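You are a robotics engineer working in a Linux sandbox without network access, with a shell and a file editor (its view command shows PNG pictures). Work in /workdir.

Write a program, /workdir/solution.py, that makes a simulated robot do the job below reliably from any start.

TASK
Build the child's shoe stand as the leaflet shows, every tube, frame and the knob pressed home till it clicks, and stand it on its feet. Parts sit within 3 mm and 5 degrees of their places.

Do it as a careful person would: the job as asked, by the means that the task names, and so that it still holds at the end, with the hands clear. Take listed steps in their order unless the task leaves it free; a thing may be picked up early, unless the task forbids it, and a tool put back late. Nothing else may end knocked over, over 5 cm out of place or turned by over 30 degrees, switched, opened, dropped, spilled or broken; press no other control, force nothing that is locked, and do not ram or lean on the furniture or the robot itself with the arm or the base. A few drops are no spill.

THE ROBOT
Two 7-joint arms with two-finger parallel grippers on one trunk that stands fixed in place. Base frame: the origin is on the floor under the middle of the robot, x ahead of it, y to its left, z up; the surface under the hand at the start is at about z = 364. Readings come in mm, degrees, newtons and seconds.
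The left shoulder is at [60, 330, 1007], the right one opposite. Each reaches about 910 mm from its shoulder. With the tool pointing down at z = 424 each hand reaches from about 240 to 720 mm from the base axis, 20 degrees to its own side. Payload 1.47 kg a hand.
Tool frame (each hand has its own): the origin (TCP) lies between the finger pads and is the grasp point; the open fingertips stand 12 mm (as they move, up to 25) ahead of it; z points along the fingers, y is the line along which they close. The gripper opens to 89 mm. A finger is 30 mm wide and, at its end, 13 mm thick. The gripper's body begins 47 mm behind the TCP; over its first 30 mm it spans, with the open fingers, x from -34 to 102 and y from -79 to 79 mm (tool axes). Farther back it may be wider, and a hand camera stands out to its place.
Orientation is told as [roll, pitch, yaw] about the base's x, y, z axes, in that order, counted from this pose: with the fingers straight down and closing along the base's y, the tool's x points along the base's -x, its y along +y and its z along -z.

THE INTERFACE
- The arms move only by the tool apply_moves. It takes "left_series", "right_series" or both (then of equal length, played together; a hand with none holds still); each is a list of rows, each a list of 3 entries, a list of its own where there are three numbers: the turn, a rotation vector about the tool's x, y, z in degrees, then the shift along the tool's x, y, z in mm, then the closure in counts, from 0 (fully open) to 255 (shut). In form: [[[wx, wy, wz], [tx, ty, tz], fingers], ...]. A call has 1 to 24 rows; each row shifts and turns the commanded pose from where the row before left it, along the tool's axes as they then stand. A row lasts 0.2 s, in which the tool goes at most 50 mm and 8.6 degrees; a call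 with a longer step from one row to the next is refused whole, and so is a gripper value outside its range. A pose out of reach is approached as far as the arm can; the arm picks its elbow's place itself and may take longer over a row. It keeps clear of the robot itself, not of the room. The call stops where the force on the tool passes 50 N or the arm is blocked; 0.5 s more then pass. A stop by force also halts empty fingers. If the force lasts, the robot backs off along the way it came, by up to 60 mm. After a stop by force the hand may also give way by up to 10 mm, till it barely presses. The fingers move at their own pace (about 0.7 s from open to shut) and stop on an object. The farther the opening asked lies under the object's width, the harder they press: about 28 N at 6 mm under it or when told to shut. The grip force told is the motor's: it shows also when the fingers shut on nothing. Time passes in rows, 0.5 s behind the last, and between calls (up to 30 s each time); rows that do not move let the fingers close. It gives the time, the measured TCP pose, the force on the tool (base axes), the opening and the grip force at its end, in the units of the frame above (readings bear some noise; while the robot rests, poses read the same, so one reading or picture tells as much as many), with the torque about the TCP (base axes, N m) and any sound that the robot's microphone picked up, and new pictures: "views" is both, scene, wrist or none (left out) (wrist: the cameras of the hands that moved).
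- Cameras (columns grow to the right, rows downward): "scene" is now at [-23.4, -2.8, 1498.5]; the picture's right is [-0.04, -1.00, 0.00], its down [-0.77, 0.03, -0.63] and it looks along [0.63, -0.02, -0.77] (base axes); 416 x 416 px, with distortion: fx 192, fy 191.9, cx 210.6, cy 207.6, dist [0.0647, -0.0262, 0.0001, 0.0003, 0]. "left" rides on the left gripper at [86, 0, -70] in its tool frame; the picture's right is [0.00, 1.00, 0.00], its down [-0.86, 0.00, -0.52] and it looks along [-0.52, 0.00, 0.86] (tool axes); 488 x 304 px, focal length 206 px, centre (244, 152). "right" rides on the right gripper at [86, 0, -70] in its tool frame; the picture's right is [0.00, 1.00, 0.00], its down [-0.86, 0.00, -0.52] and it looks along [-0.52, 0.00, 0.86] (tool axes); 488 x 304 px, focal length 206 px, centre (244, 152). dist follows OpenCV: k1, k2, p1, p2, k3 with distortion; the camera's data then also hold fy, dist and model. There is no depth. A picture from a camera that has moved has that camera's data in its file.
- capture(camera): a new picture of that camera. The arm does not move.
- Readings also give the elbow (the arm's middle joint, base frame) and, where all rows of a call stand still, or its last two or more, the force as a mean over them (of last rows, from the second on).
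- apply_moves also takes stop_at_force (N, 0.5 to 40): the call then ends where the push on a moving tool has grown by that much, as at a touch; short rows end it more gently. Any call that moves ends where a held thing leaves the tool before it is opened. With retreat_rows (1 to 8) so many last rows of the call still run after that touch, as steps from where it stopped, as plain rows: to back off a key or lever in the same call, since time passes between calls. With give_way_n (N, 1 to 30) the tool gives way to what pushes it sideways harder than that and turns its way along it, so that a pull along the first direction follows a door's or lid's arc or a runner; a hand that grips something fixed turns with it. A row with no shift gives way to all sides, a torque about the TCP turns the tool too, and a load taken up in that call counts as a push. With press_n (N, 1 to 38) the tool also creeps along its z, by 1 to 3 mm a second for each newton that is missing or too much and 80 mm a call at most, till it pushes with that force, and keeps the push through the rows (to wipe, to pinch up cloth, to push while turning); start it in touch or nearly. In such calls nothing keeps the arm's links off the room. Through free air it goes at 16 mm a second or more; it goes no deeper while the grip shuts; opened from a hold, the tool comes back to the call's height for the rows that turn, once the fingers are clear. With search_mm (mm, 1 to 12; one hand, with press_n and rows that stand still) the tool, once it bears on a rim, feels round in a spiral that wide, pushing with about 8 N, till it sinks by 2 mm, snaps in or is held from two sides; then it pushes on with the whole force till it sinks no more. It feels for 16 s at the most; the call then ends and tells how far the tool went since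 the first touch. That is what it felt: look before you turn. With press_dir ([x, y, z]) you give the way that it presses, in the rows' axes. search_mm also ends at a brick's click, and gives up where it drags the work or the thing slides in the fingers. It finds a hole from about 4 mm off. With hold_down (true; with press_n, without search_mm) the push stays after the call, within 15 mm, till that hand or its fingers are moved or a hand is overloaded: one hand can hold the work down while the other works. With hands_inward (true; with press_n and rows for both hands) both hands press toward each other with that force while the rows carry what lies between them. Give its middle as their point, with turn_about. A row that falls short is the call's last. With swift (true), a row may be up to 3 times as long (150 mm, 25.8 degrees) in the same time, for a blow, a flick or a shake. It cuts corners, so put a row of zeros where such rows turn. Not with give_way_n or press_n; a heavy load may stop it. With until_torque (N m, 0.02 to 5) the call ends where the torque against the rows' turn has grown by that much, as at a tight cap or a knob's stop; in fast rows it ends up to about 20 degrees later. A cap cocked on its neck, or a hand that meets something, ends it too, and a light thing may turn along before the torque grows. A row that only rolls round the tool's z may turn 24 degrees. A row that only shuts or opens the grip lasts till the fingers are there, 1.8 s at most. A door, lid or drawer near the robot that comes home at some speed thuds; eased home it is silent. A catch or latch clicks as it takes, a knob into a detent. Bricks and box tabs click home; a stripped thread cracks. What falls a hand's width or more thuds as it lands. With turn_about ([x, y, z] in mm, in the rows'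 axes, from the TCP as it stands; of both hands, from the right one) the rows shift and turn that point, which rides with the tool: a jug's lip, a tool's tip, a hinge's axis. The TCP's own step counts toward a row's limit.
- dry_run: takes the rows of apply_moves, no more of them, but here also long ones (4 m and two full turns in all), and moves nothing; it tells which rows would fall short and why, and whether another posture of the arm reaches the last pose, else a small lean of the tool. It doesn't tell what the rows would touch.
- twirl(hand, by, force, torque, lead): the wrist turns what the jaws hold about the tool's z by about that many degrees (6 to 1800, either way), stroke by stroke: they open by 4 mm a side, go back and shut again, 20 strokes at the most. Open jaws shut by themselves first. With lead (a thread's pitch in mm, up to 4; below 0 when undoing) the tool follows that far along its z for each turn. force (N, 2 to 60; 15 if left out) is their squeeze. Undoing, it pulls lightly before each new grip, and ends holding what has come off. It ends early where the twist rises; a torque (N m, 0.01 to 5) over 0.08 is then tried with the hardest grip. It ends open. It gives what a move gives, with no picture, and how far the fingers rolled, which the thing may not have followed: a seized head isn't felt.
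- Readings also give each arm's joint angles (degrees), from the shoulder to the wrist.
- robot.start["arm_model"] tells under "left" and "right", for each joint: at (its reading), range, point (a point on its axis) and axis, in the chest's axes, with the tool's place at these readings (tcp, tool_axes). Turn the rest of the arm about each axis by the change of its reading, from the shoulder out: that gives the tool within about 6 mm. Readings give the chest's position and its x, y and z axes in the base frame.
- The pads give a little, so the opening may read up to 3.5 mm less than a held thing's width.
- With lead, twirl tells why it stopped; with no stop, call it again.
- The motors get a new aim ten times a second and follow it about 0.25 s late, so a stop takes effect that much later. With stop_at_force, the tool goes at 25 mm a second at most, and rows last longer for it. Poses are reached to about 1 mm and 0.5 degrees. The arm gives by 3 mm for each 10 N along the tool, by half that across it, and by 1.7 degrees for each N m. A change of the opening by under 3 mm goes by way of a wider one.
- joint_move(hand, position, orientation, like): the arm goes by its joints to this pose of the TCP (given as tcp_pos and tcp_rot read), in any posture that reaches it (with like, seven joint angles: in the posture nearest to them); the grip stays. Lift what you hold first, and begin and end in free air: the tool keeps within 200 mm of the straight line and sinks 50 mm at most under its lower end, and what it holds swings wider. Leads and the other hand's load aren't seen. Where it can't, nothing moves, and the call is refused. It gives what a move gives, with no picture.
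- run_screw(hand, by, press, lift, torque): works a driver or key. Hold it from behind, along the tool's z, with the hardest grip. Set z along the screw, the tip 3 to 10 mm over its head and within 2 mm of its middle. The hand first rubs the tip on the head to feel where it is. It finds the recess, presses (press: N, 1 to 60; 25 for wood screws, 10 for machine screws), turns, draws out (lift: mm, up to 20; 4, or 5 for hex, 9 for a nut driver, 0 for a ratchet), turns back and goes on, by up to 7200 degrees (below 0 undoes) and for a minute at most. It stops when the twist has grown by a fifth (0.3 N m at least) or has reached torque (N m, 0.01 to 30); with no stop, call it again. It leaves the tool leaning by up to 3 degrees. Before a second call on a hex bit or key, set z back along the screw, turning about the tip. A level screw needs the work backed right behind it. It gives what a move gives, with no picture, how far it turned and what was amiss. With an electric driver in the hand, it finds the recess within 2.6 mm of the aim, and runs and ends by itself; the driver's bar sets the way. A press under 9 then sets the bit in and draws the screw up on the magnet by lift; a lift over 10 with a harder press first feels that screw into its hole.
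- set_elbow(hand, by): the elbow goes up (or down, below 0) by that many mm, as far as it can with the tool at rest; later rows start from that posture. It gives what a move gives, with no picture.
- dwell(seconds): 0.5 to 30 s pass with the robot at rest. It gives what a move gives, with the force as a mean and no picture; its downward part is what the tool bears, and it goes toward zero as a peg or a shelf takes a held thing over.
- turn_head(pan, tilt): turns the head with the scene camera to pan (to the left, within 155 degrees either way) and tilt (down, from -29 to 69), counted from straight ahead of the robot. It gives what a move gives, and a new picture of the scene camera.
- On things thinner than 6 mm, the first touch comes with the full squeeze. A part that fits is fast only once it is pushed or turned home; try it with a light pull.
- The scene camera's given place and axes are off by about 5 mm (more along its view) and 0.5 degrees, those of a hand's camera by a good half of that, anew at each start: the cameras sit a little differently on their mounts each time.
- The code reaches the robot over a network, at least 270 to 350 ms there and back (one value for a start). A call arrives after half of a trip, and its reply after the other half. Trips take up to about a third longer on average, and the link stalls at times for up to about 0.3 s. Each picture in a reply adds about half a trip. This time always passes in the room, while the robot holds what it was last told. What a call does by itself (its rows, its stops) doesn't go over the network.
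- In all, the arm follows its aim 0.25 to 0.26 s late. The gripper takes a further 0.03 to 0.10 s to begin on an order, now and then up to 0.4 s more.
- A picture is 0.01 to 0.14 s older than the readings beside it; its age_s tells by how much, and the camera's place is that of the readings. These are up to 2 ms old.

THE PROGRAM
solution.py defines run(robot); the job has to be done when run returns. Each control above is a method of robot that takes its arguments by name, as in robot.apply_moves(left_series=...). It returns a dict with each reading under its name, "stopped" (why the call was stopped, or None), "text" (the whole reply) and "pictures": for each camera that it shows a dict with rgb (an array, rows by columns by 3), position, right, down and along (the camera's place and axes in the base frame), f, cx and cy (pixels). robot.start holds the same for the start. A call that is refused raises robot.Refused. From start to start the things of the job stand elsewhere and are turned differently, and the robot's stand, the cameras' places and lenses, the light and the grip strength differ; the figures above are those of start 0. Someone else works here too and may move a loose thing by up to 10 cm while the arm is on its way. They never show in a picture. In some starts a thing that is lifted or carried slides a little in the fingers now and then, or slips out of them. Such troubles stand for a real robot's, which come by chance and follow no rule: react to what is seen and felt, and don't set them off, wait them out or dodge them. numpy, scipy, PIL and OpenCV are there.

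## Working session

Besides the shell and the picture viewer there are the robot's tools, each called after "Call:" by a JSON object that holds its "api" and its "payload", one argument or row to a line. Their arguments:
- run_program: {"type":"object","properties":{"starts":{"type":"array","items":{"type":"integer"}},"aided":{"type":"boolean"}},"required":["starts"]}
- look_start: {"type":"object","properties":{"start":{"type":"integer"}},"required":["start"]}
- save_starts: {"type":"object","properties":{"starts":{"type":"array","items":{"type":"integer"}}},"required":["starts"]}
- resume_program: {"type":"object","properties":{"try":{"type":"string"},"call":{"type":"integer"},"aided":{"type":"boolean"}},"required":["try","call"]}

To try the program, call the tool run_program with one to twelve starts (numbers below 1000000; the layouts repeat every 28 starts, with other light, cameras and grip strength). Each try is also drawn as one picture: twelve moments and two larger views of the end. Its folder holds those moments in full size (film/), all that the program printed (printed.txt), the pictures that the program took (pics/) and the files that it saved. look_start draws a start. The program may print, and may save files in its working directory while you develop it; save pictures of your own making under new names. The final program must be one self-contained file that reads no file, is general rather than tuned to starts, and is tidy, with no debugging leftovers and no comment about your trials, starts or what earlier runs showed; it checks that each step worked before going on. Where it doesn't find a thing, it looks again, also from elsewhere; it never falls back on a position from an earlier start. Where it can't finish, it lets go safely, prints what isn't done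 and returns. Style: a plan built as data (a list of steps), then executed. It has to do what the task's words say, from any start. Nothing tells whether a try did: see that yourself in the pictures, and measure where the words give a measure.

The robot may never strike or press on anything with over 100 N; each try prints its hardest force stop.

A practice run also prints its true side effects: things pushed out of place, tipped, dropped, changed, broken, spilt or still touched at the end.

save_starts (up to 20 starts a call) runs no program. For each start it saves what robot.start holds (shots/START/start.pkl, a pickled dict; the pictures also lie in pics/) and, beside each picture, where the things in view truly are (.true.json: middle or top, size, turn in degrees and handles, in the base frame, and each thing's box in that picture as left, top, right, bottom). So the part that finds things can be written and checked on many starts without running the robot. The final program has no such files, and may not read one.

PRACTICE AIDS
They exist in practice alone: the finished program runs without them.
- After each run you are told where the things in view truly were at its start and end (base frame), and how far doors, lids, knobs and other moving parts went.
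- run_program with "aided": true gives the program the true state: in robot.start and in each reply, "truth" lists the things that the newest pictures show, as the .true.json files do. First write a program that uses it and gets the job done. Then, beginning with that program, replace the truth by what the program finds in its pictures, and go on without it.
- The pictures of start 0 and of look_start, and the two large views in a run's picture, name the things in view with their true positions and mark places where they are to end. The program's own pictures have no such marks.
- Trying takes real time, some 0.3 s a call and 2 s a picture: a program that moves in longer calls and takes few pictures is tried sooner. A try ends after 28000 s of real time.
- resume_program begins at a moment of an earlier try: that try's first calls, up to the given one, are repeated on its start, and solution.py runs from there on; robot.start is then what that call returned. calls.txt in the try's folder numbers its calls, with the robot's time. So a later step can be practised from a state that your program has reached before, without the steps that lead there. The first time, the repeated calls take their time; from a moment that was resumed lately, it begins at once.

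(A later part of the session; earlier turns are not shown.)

```bash
cd /workdir && cat src/c_vision.py src/d_plan.py
```

```text
# ------------------------------------------------------------------ vision

class View:
    """One picture, with its camera's geometry."""

    def __init__(self, picture, eye, opening=None):
        self.eye = eye
        self.rgb = np.asarray(picture["rgb"], np.float32)
        self.height, self.width = self.rgb.shape[:2]
        self.given = rigid(np.array([picture[k] for k in ("right", "down", "along")], float).T,
                           picture["position"])
        self.focal = np.array([picture["f"], picture.get("fy", picture["f"])], float)
        self.centre = np.array([picture["cx"], picture["cy"]], float) - 0.5
        self.dist = np.array(picture.get("dist", [0, 0]), float)[:2]
        self.opening = opening
        self.maps = {}

    @property
    def camera(self):
        return self.given @ self.eye.error

    @property
    def tool(self):
        return self.given @ inv(MOUNT)

    def project(self, points, camera=None):
        local = apply(inv(self.camera if camera is None else camera), points)
        xy = local[..., :2] / np.maximum(local[..., 2:], 5.0)
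        r2 = np.minimum((xy ** 2).sum(-1, keepdims=True), 2.5)
        return np.clip(xy * (1 + self.dist[0] * r2 + self.dist[1] * r2 ** 2) * self.focal
                       + self.centre, -4000, 4000)

    def inside(self, pixels, margin=2):
        return ((pixels >= margin) & (pixels <= [self.width - 1 - margin, self.height - 1 - margin])).all(-1)

    def sample(self, image, pixels):
        pixels = np.asarray(pixels, np.float32)
        grid = pixels.reshape(-1, pixels.shape[-2], 2)
        values = cv2.remap(image, grid[..., 0], grid[..., 1], cv2.INTER_CUBIC, borderMode=cv2.BORDER_REPLICATE)
        return values.reshape(pixels.shape[:-1] + image.shape[2:])

    def mask(self, pieces, scale=1):
        """Where the convex pieces (base frame) lie in the picture."""
        mask = np.zeros((self.height * scale, self.width * scale), np.uint8)
        for piece in pieces:
            hull = cv2.convexHull(self.project(piece).astype(np.float32))[:, 0]
            cv2.fillConvexPoly(mask, np.round(((hull + 0.5) * scale - 0.5) * 16).astype(np.int32), 1, shift=4)
        return mask

    def hidden(self, blockers=()):
        fingers = [] if self.opening is None else [apply(self.tool, p) for p in finger_pieces(self.opening)]
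        return cv2.dilate(self.mask(fingers + list(blockers)), np.ones((5, 5), np.uint8)).astype(np.float32)

    def table_colour(self):
        """The commonest colour where the table top is expected."""
        grid = np.array([[x, y, TABLE_GUESS] for x in range(560, 960, 10) for y in range(-450, 450, 10)])
        pixels = self.project(grid)
        pixels = pixels[self.inside(pixels) & (self.sample(self.hidden(), pixels) < 0.5)]
        if len(pixels) < 100:
            pixels = np.array([[u, v] for u in range(0, self.width, 8) for v in range(0, self.height // 2, 8)])
        colours = self.sample(self.rgb, pixels) + 1
        colour = np.median(colours, 0)
        for _ in range(4):
            off = np.log(np.maximum(colours, 1) / colour)
            apart = np.ptp(off, axis=1) + 0.15 * abs(off.mean(1))
            colour = np.median(colours[apart <= np.percentile(apart, 40)], 0)
        return np.maximum(colour, 5).astype(np.float32)

    def map(self, colour):
        """How strongly each pixel has this colour, the table counting as neutral."""
        if not self.maps:
            table = self.table_colour()
            if self.eye.tint is None:
                self.eye.tint = table / table.mean()
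            r, g, b = cv2.split(cv2.GaussianBlur(self.rgb, (0, 0), 0.6) / (self.eye.tint * table.mean()))
            grey = (r + g + b) / 3
            self.maps = {"blue": b - r, "red": r - 2 * g + b, "wood": g - b, "grey": grey,
                         "white": grey, "pale": b}
        return self.maps[colour]


class Eye:
    """What is learnt about one camera: how it sits on its mount, and its colour cast."""

    def __init__(self):
        self.error = np.eye(4)
        self.tint = None


def nudge(six):
    return rigid(turn(six[3:]), six[:3])


def plan_view(view, colour, z, box, cell):
    """The colour map seen from straight above on the plane z, and where it is valid."""
    x, y = np.meshgrid(np.arange(box[0], box[1], cell), np.arange(box[2], box[3], cell))
    pixels = view.project(np.stack([x, y, np.full_like(x, z)], -1))
    valid = view.inside(pixels) & (view.sample(view.hidden(), pixels) < 0.5)
    return view.sample(view.map(colour), pixels), valid


def longest_run(flags, values):
    ends = np.flatnonzero(np.diff(np.r_[0, flags, 0])).reshape(-1, 2)
    if not len(ends):
        raise Trouble("the table was not found")
    first, last = max(ends, key=lambda run: run[1] - run[0])
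    return float(values[first]), float(values[last - 1])


def table_limits(view, z, middle, things):
    """The table's front edge and the leaflet's foot (x), and the sides of both (y)."""
    x, y = np.meshgrid(np.arange(380, 1200, 4.0), middle + np.arange(-700, 701, 4.0))
    pixels = view.project(np.stack([x, y, np.full_like(x, z)], -1))
    off = np.log(np.maximum(view.sample(view.rgb, pixels), 1) / view.table_colour())
    apart = np.ptp(off, axis=2) + 0.35 * abs(off.mean(2))
    apart[view.sample(view.hidden(things), pixels) > 0.5] = 0
    x, y = x[0], y[:, 0]
    near, far = longest_run(np.percentile(apart[abs(y - middle) < 170], 35, axis=0) < 0.085, x)
    sides = longest_run(np.percentile(apart[:, (x > near) & (x < far)], 35, axis=1) < 0.085, y)
    behind = np.median(apart[:, (x > far) & (x < far + 80)], axis=1) > 0.085
    return near, far, sides, longest_run(behind & (y > sides[0] + 30) & (y < sides[1] - 30), y)


def search(view, name, z, box=(420, 1100, -750, 750), count=3):
    """Rough poses (score, pose) of a part that lies flat on the plane z, the best first."""
    shape, cell = SHAPES[name], 2.0 if name == "knob" else 4.0
    half = 13 if name == "knob" else 42
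    pad = half * cell
    wide = (box[0] - pad, box[1] + pad, box[2] - pad, box[3] + pad)
    image, valid = plan_view(view, shape.colour, z + shape.top, wide, cell)
    if name in ("white", "knob"):
        image = np.clip(image - 1, 0, 0.5)
    else:
        image = np.clip(image, 0, 0.25 if name == "board" else 0.5)
    image = (image * valid).astype(np.float32)
    found = []
    for yaw in {"knob": [0], "board": range(-180, 0, 5)}.get(name, range(-180, 180, 5)):
        fine = np.zeros(((2 * half + 1) * 4,) * 2, np.uint8)
        for piece in shape.traced:
            corners = (apply(flat(0, 0, 0, yaw), piece)[:, :2] / cell + half + 0.5) * 4
            cv2.fillConvexPoly(fine, cv2.convexHull(np.round(corners - 0.5).astype(np.int32)), 255)
        body = cv2.resize(fine, (2 * half + 1,) * 2, interpolation=cv2.INTER_AREA).astype(np.float32) / 255
        around = cv2.dilate((body > 0.5).astype(np.uint8), np.ones((11, 11), np.uint8)) * (body < 0.05)
        kernel = (body / body.sum() - around / around.sum()).astype(np.float32)
        score = cv2.matchTemplate(image, kernel, cv2.TM_CCORR)
        for _ in range(2):
            _, best, _, (i, j) = cv2.minMaxLoc(score)
            found.append((best, flat(box[0] + i * cell, box[2] + j * cell, z, yaw)))
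            cv2.circle(score, (i, j), int(half * 0.7), -1.0, -1)
    distinct = []
    for score, pose in sorted(found, key=lambda item: -item[0]):
        if all(gap(pose, other)[0] > half * cell * 0.5 or (name != "board" and gap(pose, other)[1] > 25)
               for _, other in distinct):
            distinct.append((score, pose))
    return distinct[:count]


def outline(view, shape, pose, hidden):
    """Points of the shape's outline (own axes) that the view should show, with their normals."""
    points, normals = [], []
    for piece in shape.traced:
        pixels = view.project(apply(pose, piece))
        hull = cv2.convexHull(pixels.astype(np.float32), returnPoints=False)[:, 0]
        middle = pixels[hull].mean(0)
        for a, b in zip(hull, np.roll(hull, -1)):
            edge = pixels[b] - pixels[a]
            if norm(edge) > 0.3:
                normal = np.array([edge[1], -edge[0]]) / norm(edge)
                count = int(np.clip(norm(edge) / 2.5, 1, 150))
                shares = (np.arange(count)[:, None] + 0.5) / count
                points.append(piece[a] + shares * (piece[b] - piece[a]))
                normals.append(np.tile(normal * np.sign(normal @ (pixels[a] - middle)), (count, 1)))
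    if not points:
        return np.zeros((0, 3)), np.zeros((0, 2))
    points, normals = np.vstack(points), np.vstack(normals)
    pixels = view.project(apply(pose, points))
    keep = view.inside(pixels, 5) & (view.sample(hidden, pixels) < 0.5)
    keep &= apply(inv(view.camera) @ pose, points)[:, 2] > 25
    own = view.mask([apply(pose, piece) for piece in shape.pieces], 3)
    for out in (1.0, 2.5, 4.0):
        cells = np.clip(((pixels + out * normals + 0.5) * 3).astype(int), 0, [own.shape[1] - 1, own.shape[0] - 1])
        keep &= own[cells[:, 1], cells[:, 0]] == 0
    return points[keep], normals[keep]


class Trace:
    """The edges found in a view near a shape's expected outline."""

    def __init__(self, view, shape, pose, hidden, span):
        points, normals = outline(view, shape, pose, hidden)
        self.view, self.expected = view, len(points)
        self.points, self.normals, self.pixels = points[:0], normals[:0], normals[:0]
        if len(points) < 8:
            return
        pixels = view.project(apply(pose, points))
        offsets = np.arange(-span - 1, span + 1.01, 0.25)
        profile = view.sample(view.map(shape.colour), pixels[:, None] + normals[:, None] * offsets[None, :, None])
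        drop, offsets = profile[:, :-6] - profile[:, 6:], offsets[3:-3]
        best = (drop * (1 - 0.3 * (offsets / (span + 1)) ** 2)).argmax(1)
        inner, rows = np.clip(best, 1, len(offsets) - 2), np.arange(len(best))
        a, b, c = drop[rows, inner - 1], drop[rows, inner], drop[rows, inner + 1]
        at = offsets[inner] + np.clip(0.125 * (a - c) / np.minimum(a - 2 * b + c, -1e-9), -0.4, 0.4)
        keep = (best == inner) & (b > max(0.25 * np.percentile(b, 70), 0.025))
        self.points, self.normals = points[keep], normals[keep]
        self.pixels = (pixels + normals * at[:, None])[keep]

    def errors(self, pose, camera=None):
        return ((self.view.project(apply(pose, self.points), camera) - self.pixels) * self.normals).sum(1)


def solve(errors, spread, rounds=3):
    """Robust least squares for parameters that are expected within their spread of zero."""
    spread = np.asarray(spread, float)
    x = np.zeros(len(spread))
    first = errors(x)
    slopes = np.array([(errors(step) - first) / 0.01 for step in 0.01 * np.eye(len(x))]).T
    for _ in range(rounds * 2):
        now = first + slopes @ x
        weight = 1 / (1 + (now / max(0.5, 2 * np.median(abs(now)))) ** 2)
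        x = -np.linalg.solve(slopes.T @ (slopes * weight[:, None]) + np.diag(2 / spread ** 2),
                             slopes.T @ (first * weight))
    return x


FLAT = (30, 30, 1e-3, 1e-3, 1e-3, 10)
ROUND = (30, 30, 1e-3, 1e-3, 1e-3, 1e-3)
FREE = (20, 20, 20, 8, 8, 8)


class Fit:
    """A shape's pose refined on the edges in one or more views."""

    def __init__(self, views, name, pose, freedom=FLAT, blockers=(), spans=(7, 5, 3, 2)):
        shape = SHAPES[name]
        hidden = [view.hidden(blockers) for view in views]
        self.count = self.share = 0
        for span in spans:
            self.pose = pose
            self.traces = [Trace(view, shape, pose, mask, span) for view, mask in zip(views, hidden)]
            if sum(len(trace.points) for trace in self.traces) < 12:
                return
            pose = pose @ nudge(solve(lambda x: self.errors(self.pose @ nudge(x)), freedom))
        self.pose = pose
        self.count = int((abs(self.errors(pose)) < 1.0).sum())
        self.share = self.count / sum(trace.expected for trace in self.traces)

    def errors(self, pose):
        return np.concatenate([trace.errors(pose) for trace in self.traces])

    def good(self, count, share=0.55):
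        return self.count >= count and self.share >= share


# ------------------------------------------------------------------ reach and room

SHOULDER = {"left": np.array([60.0, 330.0, 1007.0]), "right": np.array([60.0, -330.0, 1007.0])}
SIDE = {"left": 1, "right": -1}
WRIST_BACK, WRIST_OFFSET, WRIST_REACH = 247.0, 76.0, 638.0
UPPER_ARM, FOREARM = 298.0, 351.0
FINGER_TIP, FINGER_HALF = 24.5, 15.0


def outward(hand, place):
    """The direction from a shoulder to a place, seen from above."""
    return heading(np.asarray(place)[:2] - SHOULDER[hand][:2])


def facing(hand, tool):
    """How far the tool is turned from facing straight away from its shoulder."""
    return wrap(heading(tool[:3, 1]) + 90 - outward(hand, tool[:3, 3]))


def spare_reach(hand, tool):
    """How much farther the arm could stretch; below zero where the pose is not reached."""
    axis = tool[:3, 2]
    span = SHOULDER[hand] - (tool[:3, 3] - WRIST_BACK * axis)
    along = span @ axis
    spare = WRIST_REACH - np.hypot(along, norm(span - along * axis) - WRIST_OFFSET)
    return float(min(spare, 3 * (140 - abs(facing(hand, tool)))))


def hand_balls(opening):
    """The gripper and wrist as balls (x, y, z, radius) in the tool frame."""
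    half = opening / 2
    balls = [(0, 0, -82, 36), (0, 0, -125, 45), (0, 0, -170, 48), (0, 0, -215, 50), (0, 0, -250, 50),
             (84, 0, -76, 26), (50, 0, -85, 25)]
    for s in (1, -1):
        balls += [(x, s * (half + 5), z, 7) for x in (-9, 9) for z in (17, 2, -13)]
        balls += [(0, s * (half + 14), -30, 16), (0, s * (half / 2 + 36), -58, 20), (0, s * 26, -85, 34)]
    return np.array(balls, float)


def frame_balls(colour):
    balls = [(*(np.array(a) + t * (np.array(b) - np.array(a))), 8, 8)
             for a, b in BARS for t in np.linspace(0.02, 0.98, 12)]
    balls += [(*s, z, 13) for s in SOCKETS for z in {13, max(13, BOSS_HEIGHT[colour] - 12)}]
    return np.array(balls, float)


def box(pose, size):
    """A box that stands on the origin of the pose."""
    return pose @ rigid(None, [0, 0, size[2] / 2]), np.array(size, float) / 2


def frame_boxes(colour, pose):
    boxes = [box(pose @ flat(*(np.add(a, b) / 2), 0, heading(np.subtract(b, a))),
                 (norm(np.subtract(b, a)), BAR, BAR_HEIGHT[colour])) for a, b in BARS]
    return boxes + [box(pose @ flat(*s, 0, 0), (25, 25, BOSS_HEIGHT[colour])) for s in SOCKETS]


def box_corners(item):
    return apply(item[0], item[1] * np.array(list(itertools.product((1, -1), repeat=3))))


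def arm_balls(hand, tools):
    """The middles of balls along the wrist and the forearm, with the elbow up."""
    axes = tools[:, :3, 2]
    back = tools[:, :3, 3] - WRIST_BACK * axes
    wrist = back + WRIST_OFFSET * unit(across(SHOULDER[hand] - back, axes))
    span = wrist - SHOULDER[hand]
    length = np.minimum(np.linalg.norm(span, axis=1, keepdims=True), UPPER_ARM + FOREARM - 1)
    along = (UPPER_ARM ** 2 - FOREARM ** 2 + length ** 2) / (2 * length)
    elbow = SHOULDER[hand] + along * unit(span) \
        + 0.8 * np.sqrt(np.maximum(UPPER_ARM ** 2 - along ** 2, 0)) * unit(across(np.array([0, 0, 1.0]), unit(span)))
    return np.vstack([wrist + share * (elbow - wrist) for share in (0, 0.15, 0.3, 0.45, 0.6)])


def room(poses, balls, boxes, hand=None):
    """The least gap (40 at most) between the boxes and the balls, taken through the poses by that hand."""
    poses = np.array(poses)
    middles = (poses[:, None, :3, :3] @ balls[None, :, :3, None])[..., 0] + poses[:, None, :3, 3]
    middles, radii = middles.reshape(-1, 3), np.tile(balls[:, 3], len(poses))
    if hand:
        arm = arm_balls(hand, poses)
        middles, radii = np.vstack([middles, arm]), np.r_[radii, np.full(len(arm), 66.0)]
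    least = 40.0
    for pose, half in boxes:
        near = abs(middles[:, 2] - pose[2, 3]) < abs(pose[2, :3]) @ half + radii + least
        if near.any():
            out = abs((middles[near] - pose[:3, 3]) @ pose[:3, :3]) - half
            distance = np.sqrt((np.maximum(out, 0) ** 2).sum(1)) + np.minimum(out.max(1), 0)
            least = min(least, float((distance - radii[near]).min()))
    return least


def bar_grasp(place, direction, tilt, clearance=2.0):
    """The tool, in a frame's axes, with its fingertips astride a bar and just off the table."""
    t = np.radians(tilt)
    ahead = FINGER_TIP * np.sin(t) - FINGER_HALF * np.cos(t) * min(tilt / 35, 1)
    along = np.array([np.cos(np.radians(direction)), np.sin(np.radians(direction))])
    return tool_at([*(np.array(place) - ahead * along),
                    FINGER_TIP * np.cos(t) + FINGER_HALF * np.sin(t) + clearance], direction, tilt)


def frame_grasps():
    """(cost, tool in the frame's axes); those near the frame's middle cost least."""
    roof = heading([110 - KNEE, -RAIL])
    bars = [(0, (35, 0), 90), (14, (-80, 0), 90), (18, (-15, RAIL), 0), (18, (-15, -RAIL), 0),
            (22, (88, 43), roof), (22, (88, -43), -roof)]
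    return [(cost + abs(tilt - 22) * 0.35, bar_grasp(place, direction + back, tilt))
            for cost, place, direction in bars for back in (0, 180) for tilt in range(0, 60, 5)]


FRAME_GRASPS = frame_grasps()
BAR_OPENING, FRAME_HOVER = 32.0, 22.0


def carry_ways(hand, start, hover):
    """Ways for a frame from where it lies to just over its place, the simplest first."""
    high = hover[2, 3] - start[2, 3]
    for lift in (50, 170):
        up = shifted(start, z=lift)
        if lift > high:
            yield [start, up, shifted(hover, z=lift - high), hover]
            yield [start, up, flat(*hover[:2, 3], up[2, 3], yaw_of(start)), shifted(hover, z=lift - high), hover]
    for aside, x in itertools.product((SIDE[hand] * 230, SIDE[hand] * 290, SIDE[hand] * 360, -SIDE[hand] * 250), (0, -70, 60)):
        via = shifted(hover, x=x, y=aside, z=max(10, 75 - high))
        over = shifted(hover, z=max(0, 75 - high))
        for lift in (75, 130, 35):
            up = shifted(start, z=lift)
            yield [start, up, via, over, hover]
            yield [start, up, flat(*via[:2, 3], max(up[2, 3], start[2, 3] + 75), yaw_of(start)), via, over, hover]


def plan_carry(colour, start, goal, boxes, worst=np.inf):
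    """The best (hand, grasp, way of the frame) to take a frame to just over its goal, or None."""
    hover = shifted(goal, z=FRAME_HOVER)
    balls, body = hand_balls(BAR_OPENING), frame_balls(colour)
    choices = []
    for hand, (cost, grasp) in itertools.product(SIDE, FRAME_GRASPS):
        spare = min(spare_reach(hand, pose @ grasp) for pose in (start, shifted(start, z=60), goal, shifted(hover, z=20)))
        cost += 0.5 * max(0, 25 - spare)
        if spare > 0 and cost < worst:
            choices.append((cost, hand, grasp))
    ways = {hand: [[way, None, None] for way in carry_ways(hand, start, hover)] for hand in SIDE}
    for _, hand, grasp in sorted(choices, key=lambda item: item[0]):
        if room([shifted(pose, z=z) @ grasp for pose in (start, goal) for z in (0, 30, 60)], balls, boxes, hand) < 3:
            continue
        for entry in ways[hand]:
            way, steps, free = entry
            if free is False or any(spare_reach(hand, pose @ grasp) < 0 for pose in way):
                continue
            if free is None:
                steps = entry[1] = between(way[1:], 25, 8)
                free = entry[2] = (room(between([shifted(start, z=32), way[1]], 15, 8), body, boxes) > 2
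                                   and room(steps, body, boxes) > 8)
            if free and all(spare_reach(hand, pose @ grasp) >= 0 for pose in steps) \
                    and room([pose @ grasp for pose in steps], balls, boxes, hand) > 10:
                return hand, grasp, way
    return None


def least_tilt(hand, places, azimuth=None, spare=25, tilts=range(25, 65, 5)):
    """The most upright tilt of the tool with which the hand reaches all the places."""
    for tilt in tilts:
        if all(spare_reach(hand, tool_at(place, outward(hand, place) if azimuth is None else azimuth, tilt)) > spare
               for place in places):
            return tilt
    return None


def find_way(hand, start, goal, balls, boxes):
    """Tool poses from start to goal, over or round whatever stands between."""
    ways = []
    sideways = [(0, 0), (0, 140 * SIDE[hand]), (0, 240 * SIDE[hand]), (-140, 0), (0, -140 * SIDE[hand])]
    for rise, (x, y), end in itertools.product((0, 40, 80, 130, 190, 250, 320), sideways, (0, 1)):
        top = min(start[2, 3], goal[2, 3]) + rise
        a, b = (shifted(pose, z=max(0, top - pose[2, 3])) for pose in (start, goal))
        vias = [shifted((a, b)[end], x, y, max(a[2, 3], b[2, 3]) - (a, b)[end][2, 3])] if x or y else []
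        if abs(facing(hand, a) - facing(hand, b)) > 120:       # the wrist must turn by way of its middle
            place = vias[0][:3, 3] if vias else (a[:3, 3] + b[:3, 3]) / 2
            half = (facing(hand, a) + facing(hand, b)) / 2 + outward(hand, place) - heading(a[:3, 1]) - 90
            vias = [rigid(turn([0, 0, half]) @ a[:3, :3], place)]
        if vias or not end:
            ways.append([start, a, *vias, b, goal])
    tight = min(12, room([start, goal], balls, boxes, hand)) - 1.5
    short = min(0, spare_reach(hand, start), spare_reach(hand, goal)) - 1
    best = min(0, tight), None
    for way in sorted(ways, key=lambda way: sum(gap(a, b)[0] for a, b in zip(way, way[1:]))):
        over = [way[1]] + between(way[1:-1], 20, 8)
        legs = between(way[:2], 20, 8) + between(way[-2:], 20, 8)
        if all(spare_reach(hand, pose) > short for pose in over) and room(legs, balls, boxes, hand) > tight:
            free = room(over, balls, boxes, hand)
            if free > 12:
                return way[1:]
            best = max(best, (free, way[1:]), key=lambda item: item[0])
    if best[1] is None:
        raise Trouble(f"the {hand} hand has no free way")
    return best[1]


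def carried(balls, pose):
    """Balls given in a part's axes, in the axes of the tool that holds it at this pose."""
    return np.c_[apply(pose, balls[:, :3]), balls[:, 3]]


STAND_LIFT = 30.0


def raising_way(base, end):
    """Poses of the blue frame as the stand is tipped over its feet, lifted, and brought upright over its place."""
    feet = apply(base, [FOOT, 0, 0])
    way = []
    for angle in np.linspace(0, 90, 19):
        share = np.interp(angle, [20, 85], [0, 1])
        place = feet + share * (end[:3, 3] - feet) + [0, 0, np.interp(angle, [30, 52], [0, STAND_LIFT])]
        way.append(rigid(blend(base, end, share)[:3, :3] @ turn([0, -angle, 0]), place) @ rigid(None, [-FOOT, 0, 0]))
    return way
```

```bash
cd /workdir && cat src/e_arm.py src/f_bench.py; cat dev/wrap.py dev/mk.py dev/sum.sh dev/calls.py dev/ed.py
```

```text
# ------------------------------------------------------------------ the robot

SHUT = 255


def closure_for(opening):
    return int(np.interp(opening, [0, 36.8, 53.8, 89], [SHUT, 150, 100, 0]))


def opening_at(closure):
    return float(np.interp(closure, [0, 100, 150, SHUT], [89, 53.8, 36.8, 0]))


class Link:
    """Passes calls to the robot and keeps its latest readings and what it heard."""

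    def __init__(self, robot):
        self.robot = robot
        self.state = dict(robot.start)
        self.sounds = []

    def call(self, name, **arguments):
        try:
            reply = getattr(self.robot, name)(**arguments)
        except self.robot.Refused as refusal:
            raise Trouble(f"{name} was refused: {refusal}") from refusal
        self.state.update(reply)
        for line in reply["text"].splitlines():
            if line.startswith("heard"):
                self.sounds.append(line.partition(":")[2].strip())
        return reply

    def snaps(self):
        return sum(sound.count("snap") + sound.count("click") for sound in self.sounds)


class Load:
    """What a hand holds: its name, its width between the pads, and its pose in the tool frame."""

    def __init__(self, name, width, pose, balls):
        self.name, self.width, self.pose, self.balls = name, width, pose, balls


class Arm:
    def __init__(self, link, name):
        self.link, self.name, self.side = link, name, SIDE[name]
        self.eye = Eye()
        self.offset = np.zeros(3)       # the camera's data place the tool better than the readings
        self.closure = 0
        self.aim = self.pose
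        self.rest = tool_at([470, self.side * 480, 1100], self.side * 20, 20)
        self.load = None

    def reading(self, what):
        return self.link.state[f"{self.name}_{what}"]

    @property
    def pose(self):
        rotation = Rotation.from_euler("xyz", self.reading("tcp_rot"), degrees=True).as_matrix()
        return rigid(rotation @ TOOL_ZERO, np.array(self.reading("tcp_pos")) + self.offset)

    @property
    def force(self):
        return np.array(self.reading("force"), float)

    @property
    def opening(self):
        return float(self.reading("opening"))

    @property
    def holds(self):
        return self.load is not None and -4.5 < self.opening - self.load.width < 4.5

    @property
    def balls(self):
        balls = hand_balls(max(self.opening, opening_at(self.closure)))
        return np.vstack([balls, carried(self.load.balls, self.load.pose)]) if self.load else balls

    def rows(self, poses):
        steps = [inv(a) @ b for a, b in zip([self.aim] + poses, poses)]
        return [[turn_of(step).round(4).tolist(), step[:3, 3].round(3).tolist(), self.closure] for step in steps]

    def move(self, *targets, step=40.0, angle=7.5, rest=0, **options):
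        """Goes through the poses. Returns why it was stopped, or None."""
        way = between([self.aim, *targets], step, angle)
        way += [way[-1]] * rest
        for first in range(0, len(way), 24):
            part = way[first:first + 24]
            reply = self.link.call("apply_moves", **{f"{self.name}_series": self.rows(part)}, **options)
            self.aim = part[-1]
            if reply["stopped"]:
                self.aim = self.pose
                return str(reply["stopped"])
        return None

    def go(self, *targets, **options):
        """A move through free air."""
        stopped = self.move(*targets, **options)
        self.aim = self.pose
        distance, turned = gap(self.pose, targets[-1])
        if stopped or distance > 12 or turned > 5:
            raise Trouble(f"the {self.name} arm did not get there ({stopped or 'out of reach'})")

    def settle(self, target, within=0.9):
        """Goes to a pose nearby and works off what is left."""
        for _ in range(3):
            distance, turned = gap(self.pose, target)
            if distance < within and turned < 0.4:
                break
            self.aim = self.pose
            self.go(target, step=20)

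    def press(self, depth, force, step=3):
        """Goes straight down till it meets this force. Returns whether it did."""
        return self.move(shifted(self.aim, z=-depth), step=step, stop_at_force=force) is not None

    def can_follow(self, *targets):
        reply = self.link.call("dry_run", **{f"{self.name}_series": self.rows(list(targets))})
        return "fall short" not in reply["text"]

    def grip(self, closure):
        self.closure = closure
        self.move(self.aim)

    def look(self):
        picture = self.link.call("capture", camera=self.name)["pictures"][self.name]
        view = View(picture, self.eye, self.opening)
        change = view.tool[:3, 3] - self.pose[:3, 3]
        if norm(self.offset + change) < 4:
            self.offset = self.offset + change
            self.aim = shifted(self.aim, *change)
        return view

    def swing(self, target):
        """Goes by the joints, into the posture with the elbow up."""
        angles = Rotation.from_matrix(target[:3, :3] @ TOOL_ZERO).as_euler("xyz", degrees=True)
        base = -self.side * outward(self.name, target[:3, 3])
        self.link.call("joint_move", hand=self.name, position=(target[:3, 3] - self.offset).tolist(),
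                       orientation=angles.tolist(), like=[base, 0, 0, 100, 0, 70, 0])
        self.aim = self.pose


# ------------------------------------------------------------------ what is on the table

FRAMES = ("blue", "white", "red")
HOLES = (-2 * HOLE_PITCH, -HOLE_PITCH, 0.0, HOLE_PITCH, 2 * HOLE_PITCH)
ENOUGH = {"blue": 60, "white": 50, "red": 60, "left": 50, "right": 50, "knob": 12}


def kind(name):
    """The boards are named after the hand on whose side they lie."""
    return "board" if name in SIDE else name


class Bench:
    """Where the things are, as last seen."""

    def __init__(self):
        self.z = TABLE_GUESS
        self.near = self.far = self.sides = self.leaflet = None
        self.poses = {}
        self.stock = {board: dict.fromkeys(HOLES, SHELF) for board in SIDE}
        self.built = []
        self.filled = {colour: set() for colour in FRAMES}

    def seat(self, colour, socket):
        """The pose of a tube's lower end in a frame's socket."""
        return self.poses[colour] @ flat(*SOCKETS[socket], BOSS_HEIGHT[colour] - SOCKET_DEPTH, 0)

    def hole(self, board, place):
        return self.poses[board] @ flat(place, HOLE_ROW, HOLE_FLOOR, 0)

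    def boxes_of(self, name):
        pose = self.poses[name]
        if name == "knob":
            return [box(pose, (KNOB_WIDTH, KNOB_WIDTH, KNOB_HEIGHT))]
        if name in SIDE:
            return [box(pose, (240, 120, BOARD_HEIGHT))] + [
                box(self.hole(name, place), (16, 16, TUBE_LENGTH)) for place in self.stock[name]]
        return frame_boxes(name, pose) + [
            box(self.seat(name, socket), (16, 16, TUBE_LENGTH)) for socket in self.filled[name]]

    def things(self, without=()):
        return [item for name in self.poses if name not in without for item in self.boxes_of(name)]

    def boxes(self, without=()):
        """All that a hand or its load must keep clear of, but for the table top."""
        if self.leaflet is None:
            return self.things(without)
        foot = rigid(turn([0, 20, 0]), [self.far, np.mean(self.leaflet), self.z])
        return self.things(without) + [box(foot @ flat(20, 0, 0, 0), (40, np.ptp(self.leaflet), 300))]

    def on_table(self, points, margin=0):
        x, y = np.asarray(points)[..., 0], np.asarray(points)[..., 1]
        return bool(((x > self.near + margin) & (y > self.sides[0] + margin) & (y < self.sides[1] - margin)).all())

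    def fit(self, views, name, pose=None, freedom=None, **options):
        pose = self.poses[name] if pose is None else pose
        blockers = [box_corners(item) for item in self.things([] if name in (*SIDE, *self.built) else [name])]
        if name in self.built and lean_of(pose) > 20:
            blockers = []
        blockers = [corners for corners in blockers if corners[:, 2].max() > pose[2, 3] + 35]
        return Fit(views, kind(name), pose, freedom or (ROUND if name == "knob" else FLAT), blockers, **options)

    def levels(self, name):
        """The heights at which a thing may stand."""
        if name in self.built:
            return [self.z + LEVEL[name]]
        return [self.z + BOARD_HEIGHT, self.z] if name == "knob" else [self.z]

    def plausible(self, name, pose):
        if name == "knob":
            over = any((abs(apply(inv(self.poses[board]), pose[:3, 3])[:2]) < [120, 60]).all() for board in SIDE)
            return over == (pose[2, 3] > self.z + 10) and all(
                room([pose], np.array([[0, 0, 0, 1.0]]), frame_boxes(colour, flat(*self.poses[colour][:2, 3], pose[2, 3] - 5, yaw_of(self.poses[colour])))) > 8
                for colour in FRAMES if colour not in self.built)
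        return name not in SIDE or all(gap(pose, self.poses[other])[0] > 100 for other in SIDE if other != name)

    def spot(self, view, name, around, reach):
        """Searches one view for a thing; returns its best fit, or None."""
        x, y = around[:2]
        fits = []
        for z in self.levels(name):
            for _, pose in search(view, kind(name), z, (x - reach, x + reach, y - reach, y + reach)):
                if name in SIDE and abs(wrap(yaw_of(pose) - yaw_of(self.poses[name]))) > 90:
                    pose = pose @ flat(0, 0, 0, 180)
                if self.plausible(name, pose):
                    fits.append(self.fit([view], name, pose))
        fits = [fit for fit in fits if fit.good(ENOUGH[name] * 1.5, 0.65)]
        return max(fits, key=lambda fit: fit.count * fit.share, default=None)

    def update(self, view, name):
        """Corrects a thing's pose from a view; returns whether the view shows it."""
        fit = self.fit([view], name)
        log('   see', name, fit.count, fit.share, six(inv(self.poses[name]) @ fit.pose)[[0, 1, 5]])  # DEV
        if name in self.built and fit.good(25, 0.8):
            self.move(name, fit.pose)
            return True
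        if not fit.good(ENOUGH[name], 0.7):
            other = self.spot(view, name, self.poses[name][:3, 3], 130)
            if other and other.count > 1.15 * fit.count:
                fit = other
                log('   spotted', name, fit.count, fit.share, six(inv(self.poses[name]) @ fit.pose)[[0, 1, 5]])  # DEV
        if fit.good(ENOUGH[name]):
            self.move(name, fit.pose)
        return fit.good(ENOUGH[name])

    def piece(self, name):
        """The parts that are in one piece with this one."""
        return self.built if name in self.built else [name]

    def move(self, name, pose):
        for other in set(self.piece(name)) - {name}:
            self.poses[other] = pose @ inv(self.poses[name]) @ self.poses[other]
        self.poses[name] = pose

    def calibrate(self, views):
        """Finds how a hand's camera sits on its mount, and with it where the things in its views lie."""
        eye = views[0].eye
        for spans in ((9, 6, 4), (3, 2)):
            seen = {}
            for name in (*FRAMES, *SIDE):
                fits = [fit for fit in (self.fit([view], name, spans=spans) for view in views) if fit.good(80, 0.5)]
                fits = [fit for fit in fits if gap(fit.pose, fits[0].pose)[0] < 15]
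                if len(fits) > 1:
                    seen[name] = fits
            if len(seen) < 2:
                raise Trouble("too little was seen to calibrate a hand's camera")

            def poses(x):
                return [fits[0].pose @ flat(x[6 + 3 * i], x[7 + 3 * i], 0, x[8 + 3 * i])
                        for i, fits in enumerate(seen.values())]

            def errors(x):
                return np.concatenate([trace.errors(pose, trace.view.camera @ nudge(x[:6]))
                                       for pose, fits in zip(poses(x), seen.values())
                                       for fit in fits for trace in fit.traces])

            x = solve(errors, [3, 3, 3, 0.4, 0.4, 0.4] + [10, 10, 5] * len(seen))
            log('calib', six(eye.error @ nudge(x[:6])), float(np.median(abs(errors(x)))), {k: len(v) for k, v in seen.items()})  # DEV
            eye.error = eye.error @ nudge(x[:6])
            self.poses.update(zip(seen, poses(x)))

    def align(self, view, rough):
        """Corrects the head camera by the things that it showed at these rough poses."""
        corners = np.array([[u, v, 10.0] for u in (-100, 100) for v in (-60, 60)])
        seen = view.project(np.vstack([apply(pose, corners) for pose in rough.values()]))
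        true = np.vstack([apply(self.poses[name] @ flat(0, 0, 0, 180 * round(
            wrap(yaw_of(pose) - yaw_of(self.poses[name])) / 180)), corners) for name, pose in rough.items()])
        x = solve(lambda x: (view.project(true, view.camera @ nudge(x)) - seen).ravel(), [6, 6, 10, 0.6, 0.6, 0.6])
        view.eye.error = view.eye.error @ nudge(x)

    def read_stock(self, views, board):
        """Finds the black handrail, which tells along which side of the board the tubes stand."""
        def brightness(choice):
            pose = self.poses[board] @ flat(0, 0, 0, choice[0]) @ flat(choice[1], HOLE_ROW, 0, 0)
            line = apply(pose, [[0, 0, z] for z in range(60, 141, 8)])
            values = []
            for view in views:
                pixels = view.project(line)
                shown = view.inside(pixels) & (view.sample(view.hidden(), pixels) < 0.5)
                values += list(view.sample(view.map("grey"), pixels)[shown])
            return np.mean(values) if len(values) > 5 else np.inf

        half_turn, place = min(itertools.product((0, 180), HOLES), key=brightness)
        log('stock', board, half_turn, place, np.array([brightness(c) for c in itertools.product((0, 180), HOLES)]))  # DEV
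        self.poses[board] = self.poses[board] @ flat(0, 0, 0, half_turn)
        self.stock[board] = {**dict.fromkeys(HOLES, SHELF), place: HANDRAIL}

    def choose_site(self):
        """The blue frame's place: apex toward the robot, near the table's edge, clear of all else."""
        body, boxes = frame_balls("blue"), self.boxes(["blue"])
        middle = (self.poses["left"][1, 3] + self.poses["right"][1, 3]) / 2
        best = np.inf, None
        for x, y, yaw in itertools.product((0, 10, 20, 35), range(-90, 91, 10), (180, 172, 188)):
            pose = flat(self.near + 135 + x, middle + y, self.z, yaw)
            free = room([pose], body, boxes)
            cost = 3 * max(0, 22 - free) + 0.3 * x + 0.1 * abs(y) + 0.15 * abs(middle + y) + 0.8 * abs(yaw - 180)
            if free > 3 and cost < best[0]:
                best = cost, pose
        if best[1] is None:
            raise Trouble("there is no room to build")
        return best[1]

    def free_places(self, name, body, close_to):
        """Where else a part could rest on the table, the nearest places first."""
        boxes, yaw = self.boxes([name]), yaw_of(close_to)
        places = itertools.product(np.arange(self.near + 60, self.far - 20, 30),
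                                   np.arange(self.sides[0] + 100, self.sides[1] - 100, 40),
                                   range(-180, 180, 30) if name in FRAMES else [0])
        for x, y, turned in sorted(places, key=lambda p: norm(p[:2] - close_to[:2, 3]) + 1.2 * abs(p[2])):
            pose = flat(x, y, self.z, yaw + turned)
            if self.on_table(apply(pose, body[:, :3]), 10) and room([pose], body, boxes) > 10:
                yield pose

    def standing_place(self):
        """Where the blue frame's feet go when the stand is raised, so that all its feet are clear."""
        base = self.poses["blue"]
        feet = np.array([[-w, v, 10, 10] for w in range(0, int(STAND_LENGTH) + 1, 15) for v in (-RAIL, 0, RAIL)], float)
        boxes = self.boxes(self.built)
        x = self.near + np.clip((self.far - self.near - STAND_LENGTH) / 2 - 15, 25, 50)
        places = [flat(x, base[1, 3] + y, self.z, yaw) for y in range(-100, 101, 10) for yaw in (180, 172, 188)]
        return min(places, key=lambda pose: 3 * max(0, 20 - room([pose], feet, boxes))
                   + 0.1 * abs(pose[1, 3] - base[1, 3]) + 0.3 * abs(wrap(yaw_of(pose) - yaw_of(base))))


import pickle,time,base64
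STATE = __STATE__
T0=time.time()
LOG=open('log.txt','w')
def log(*a): print(*[np.round(x,2) if isinstance(x,(float,np.ndarray,np.floating)) else x for x in a],flush=True,file=LOG)
def six(T): return np.r_[T[:3,3],Rotation.from_matrix(T[:3,:3]).as_euler('xyz',degrees=True)]
np.set_printoptions(suppress=True,linewidth=200)
class Rec:
    def __init__(s,robot): s.r=robot; s.log=[]; s.start=robot.start; s.Refused=robot.Refused; s.n=0; s.first=0
    def __getattr__(s,name):
        f=getattr(s.r,name)
        def g(**k):
            s.n+=1
            r=f(**k); s.log.append((s.n,name,k,r))
            if 'heard' in r['text']: log('   #',s.n,[l for l in r['text'].split('\n') if 'heard' in l])
            if r.get('stopped') and 'as much as was asked' not in str(r['stopped']): log('   #',s.n,'STOP',r['stopped'])
            return r
        return g
def dump(job,number):
    return dict(number=number,n=job.link.robot.n,bench=job.bench.__dict__,head=job.head.__dict__,arms={h:(a.eye.__dict__,a.offset,a.closure) for h,a in job.arms.items()})
def dev_step(job,number,text):
    rec=job.link.robot
    if number==0 and STATE:
        st=pickle.loads(base64.b64decode(STATE)); rec.first=st['number']; rec.n=st['n']
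        job.bench.__dict__.update(st['bench']); job.head.__dict__.update(st['head'])
        for h,(e,o,c) in st['arms'].items():
            a=job.arms[h]; a.eye.__dict__.update(e); a.offset=o; a.closure=c; a.aim=a.pose
    if number<rec.first: return True
    log('==',number,text,'call',rec.n,'t',job.link.state.get('clock'),round(time.time()-T0))
    pickle.dump(dump(job,number),open(f'state{rec.n}.pkl','wb'))
real_run=run
def run(robot):
    rec=Rec(robot)
    try: real_run(rec); log('end',rec.n,round(time.time()-T0))
    finally: pickle.dump(rec.log,open('log.pkl','wb'))
import sys,glob,base64
# mk.py wrapper [state.pkl]
src=''.join(open(f).read() for f in sorted(glob.glob('/workdir/src/*.py')))
w=open(sys.argv[1]).read()
w=w.replace('__STATE__',repr(base64.b64encode(open(sys.argv[2],'rb').read()).decode()) if len(sys.argv)>2 else 'None')
open('/workdir/solution.py','w').write(src+w)
for r in "$@"; do echo "$r $(grep -c "heard: snap" $r/log.txt) $(tail -1 $r/log.txt) | $(tail -1 $r/printed.txt | cut -c1-90)"; grep -E "TROUBLE|STOP|spotted|  search|heard: [^s]|, [^s].*'\]$" $r/log.txt | grep -v "^calib" | cut -c1-${W:-170} | head -${N:-8} | sed 's/^/      /'; done
import pickle,sys,numpy as np,glob
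run,a,b=sys.argv[1],int(sys.argv[2]),int(sys.argv[3])
L=pickle.load(open(glob.glob(f'/workdir/runs/{run}/log.pkl')[0],'rb'))
for n,name,k,r in L:
    if a<=n<=b:
        h='left' if 'left_series' in k or k.get('hand',k.get('camera'))=='left' else 'right'
        ex=[l[:230] for l in r['text'].split('\n') if ('short' in l or 'stopped' in l or 'heard' in l) and 'as much as was asked' not in l]
        if name=='capture':
            print(n,'capture',[(t['name'][:7],[round(x) for x in t['centre']],t.get('yaw')) for t in r.get('truth') or [] if any(w in t['name'] for w in sys.argv[4:])]); continue
        f=lambda v:None if v is None else [round(x) for x in v]
        print(n,name[:5],h[0],len(k.get(h+'_series',[])),k.get('stop_at_force',''),'*' if r.get('stopped') else '',f(r.get(h+'_tcp_pos')),f(r.get(h+'_tcp_rot')),'F',f(r.get(h+'_force')),r.get(h+'_opening'),'J',f(r.get(h+'_joint angles')),*ex)
def sub(p,a,b,new):
    s=open(p).read(); i=s.index(a); j=s.index(b,i) if b else len(s); open(p,'w').write(s[:i]+new+s[j:])
def rep(p,a,b):
    s=open(p).read(); assert a in s,(p,a); open(p,'w').write(s.replace(a,b))
A,P,V,D,E,B,J=['/workdir/src/'+n+'.py' for n in 'a_core b_parts c_vision d_plan e_arm f_bench g_job'.split()]
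```

```bash
cd /workdir && python dev/mk.py dev/wrap.py && python -c "import solution" && wc solution.py
```

```text
 1620  9013 76091 solution.py
```

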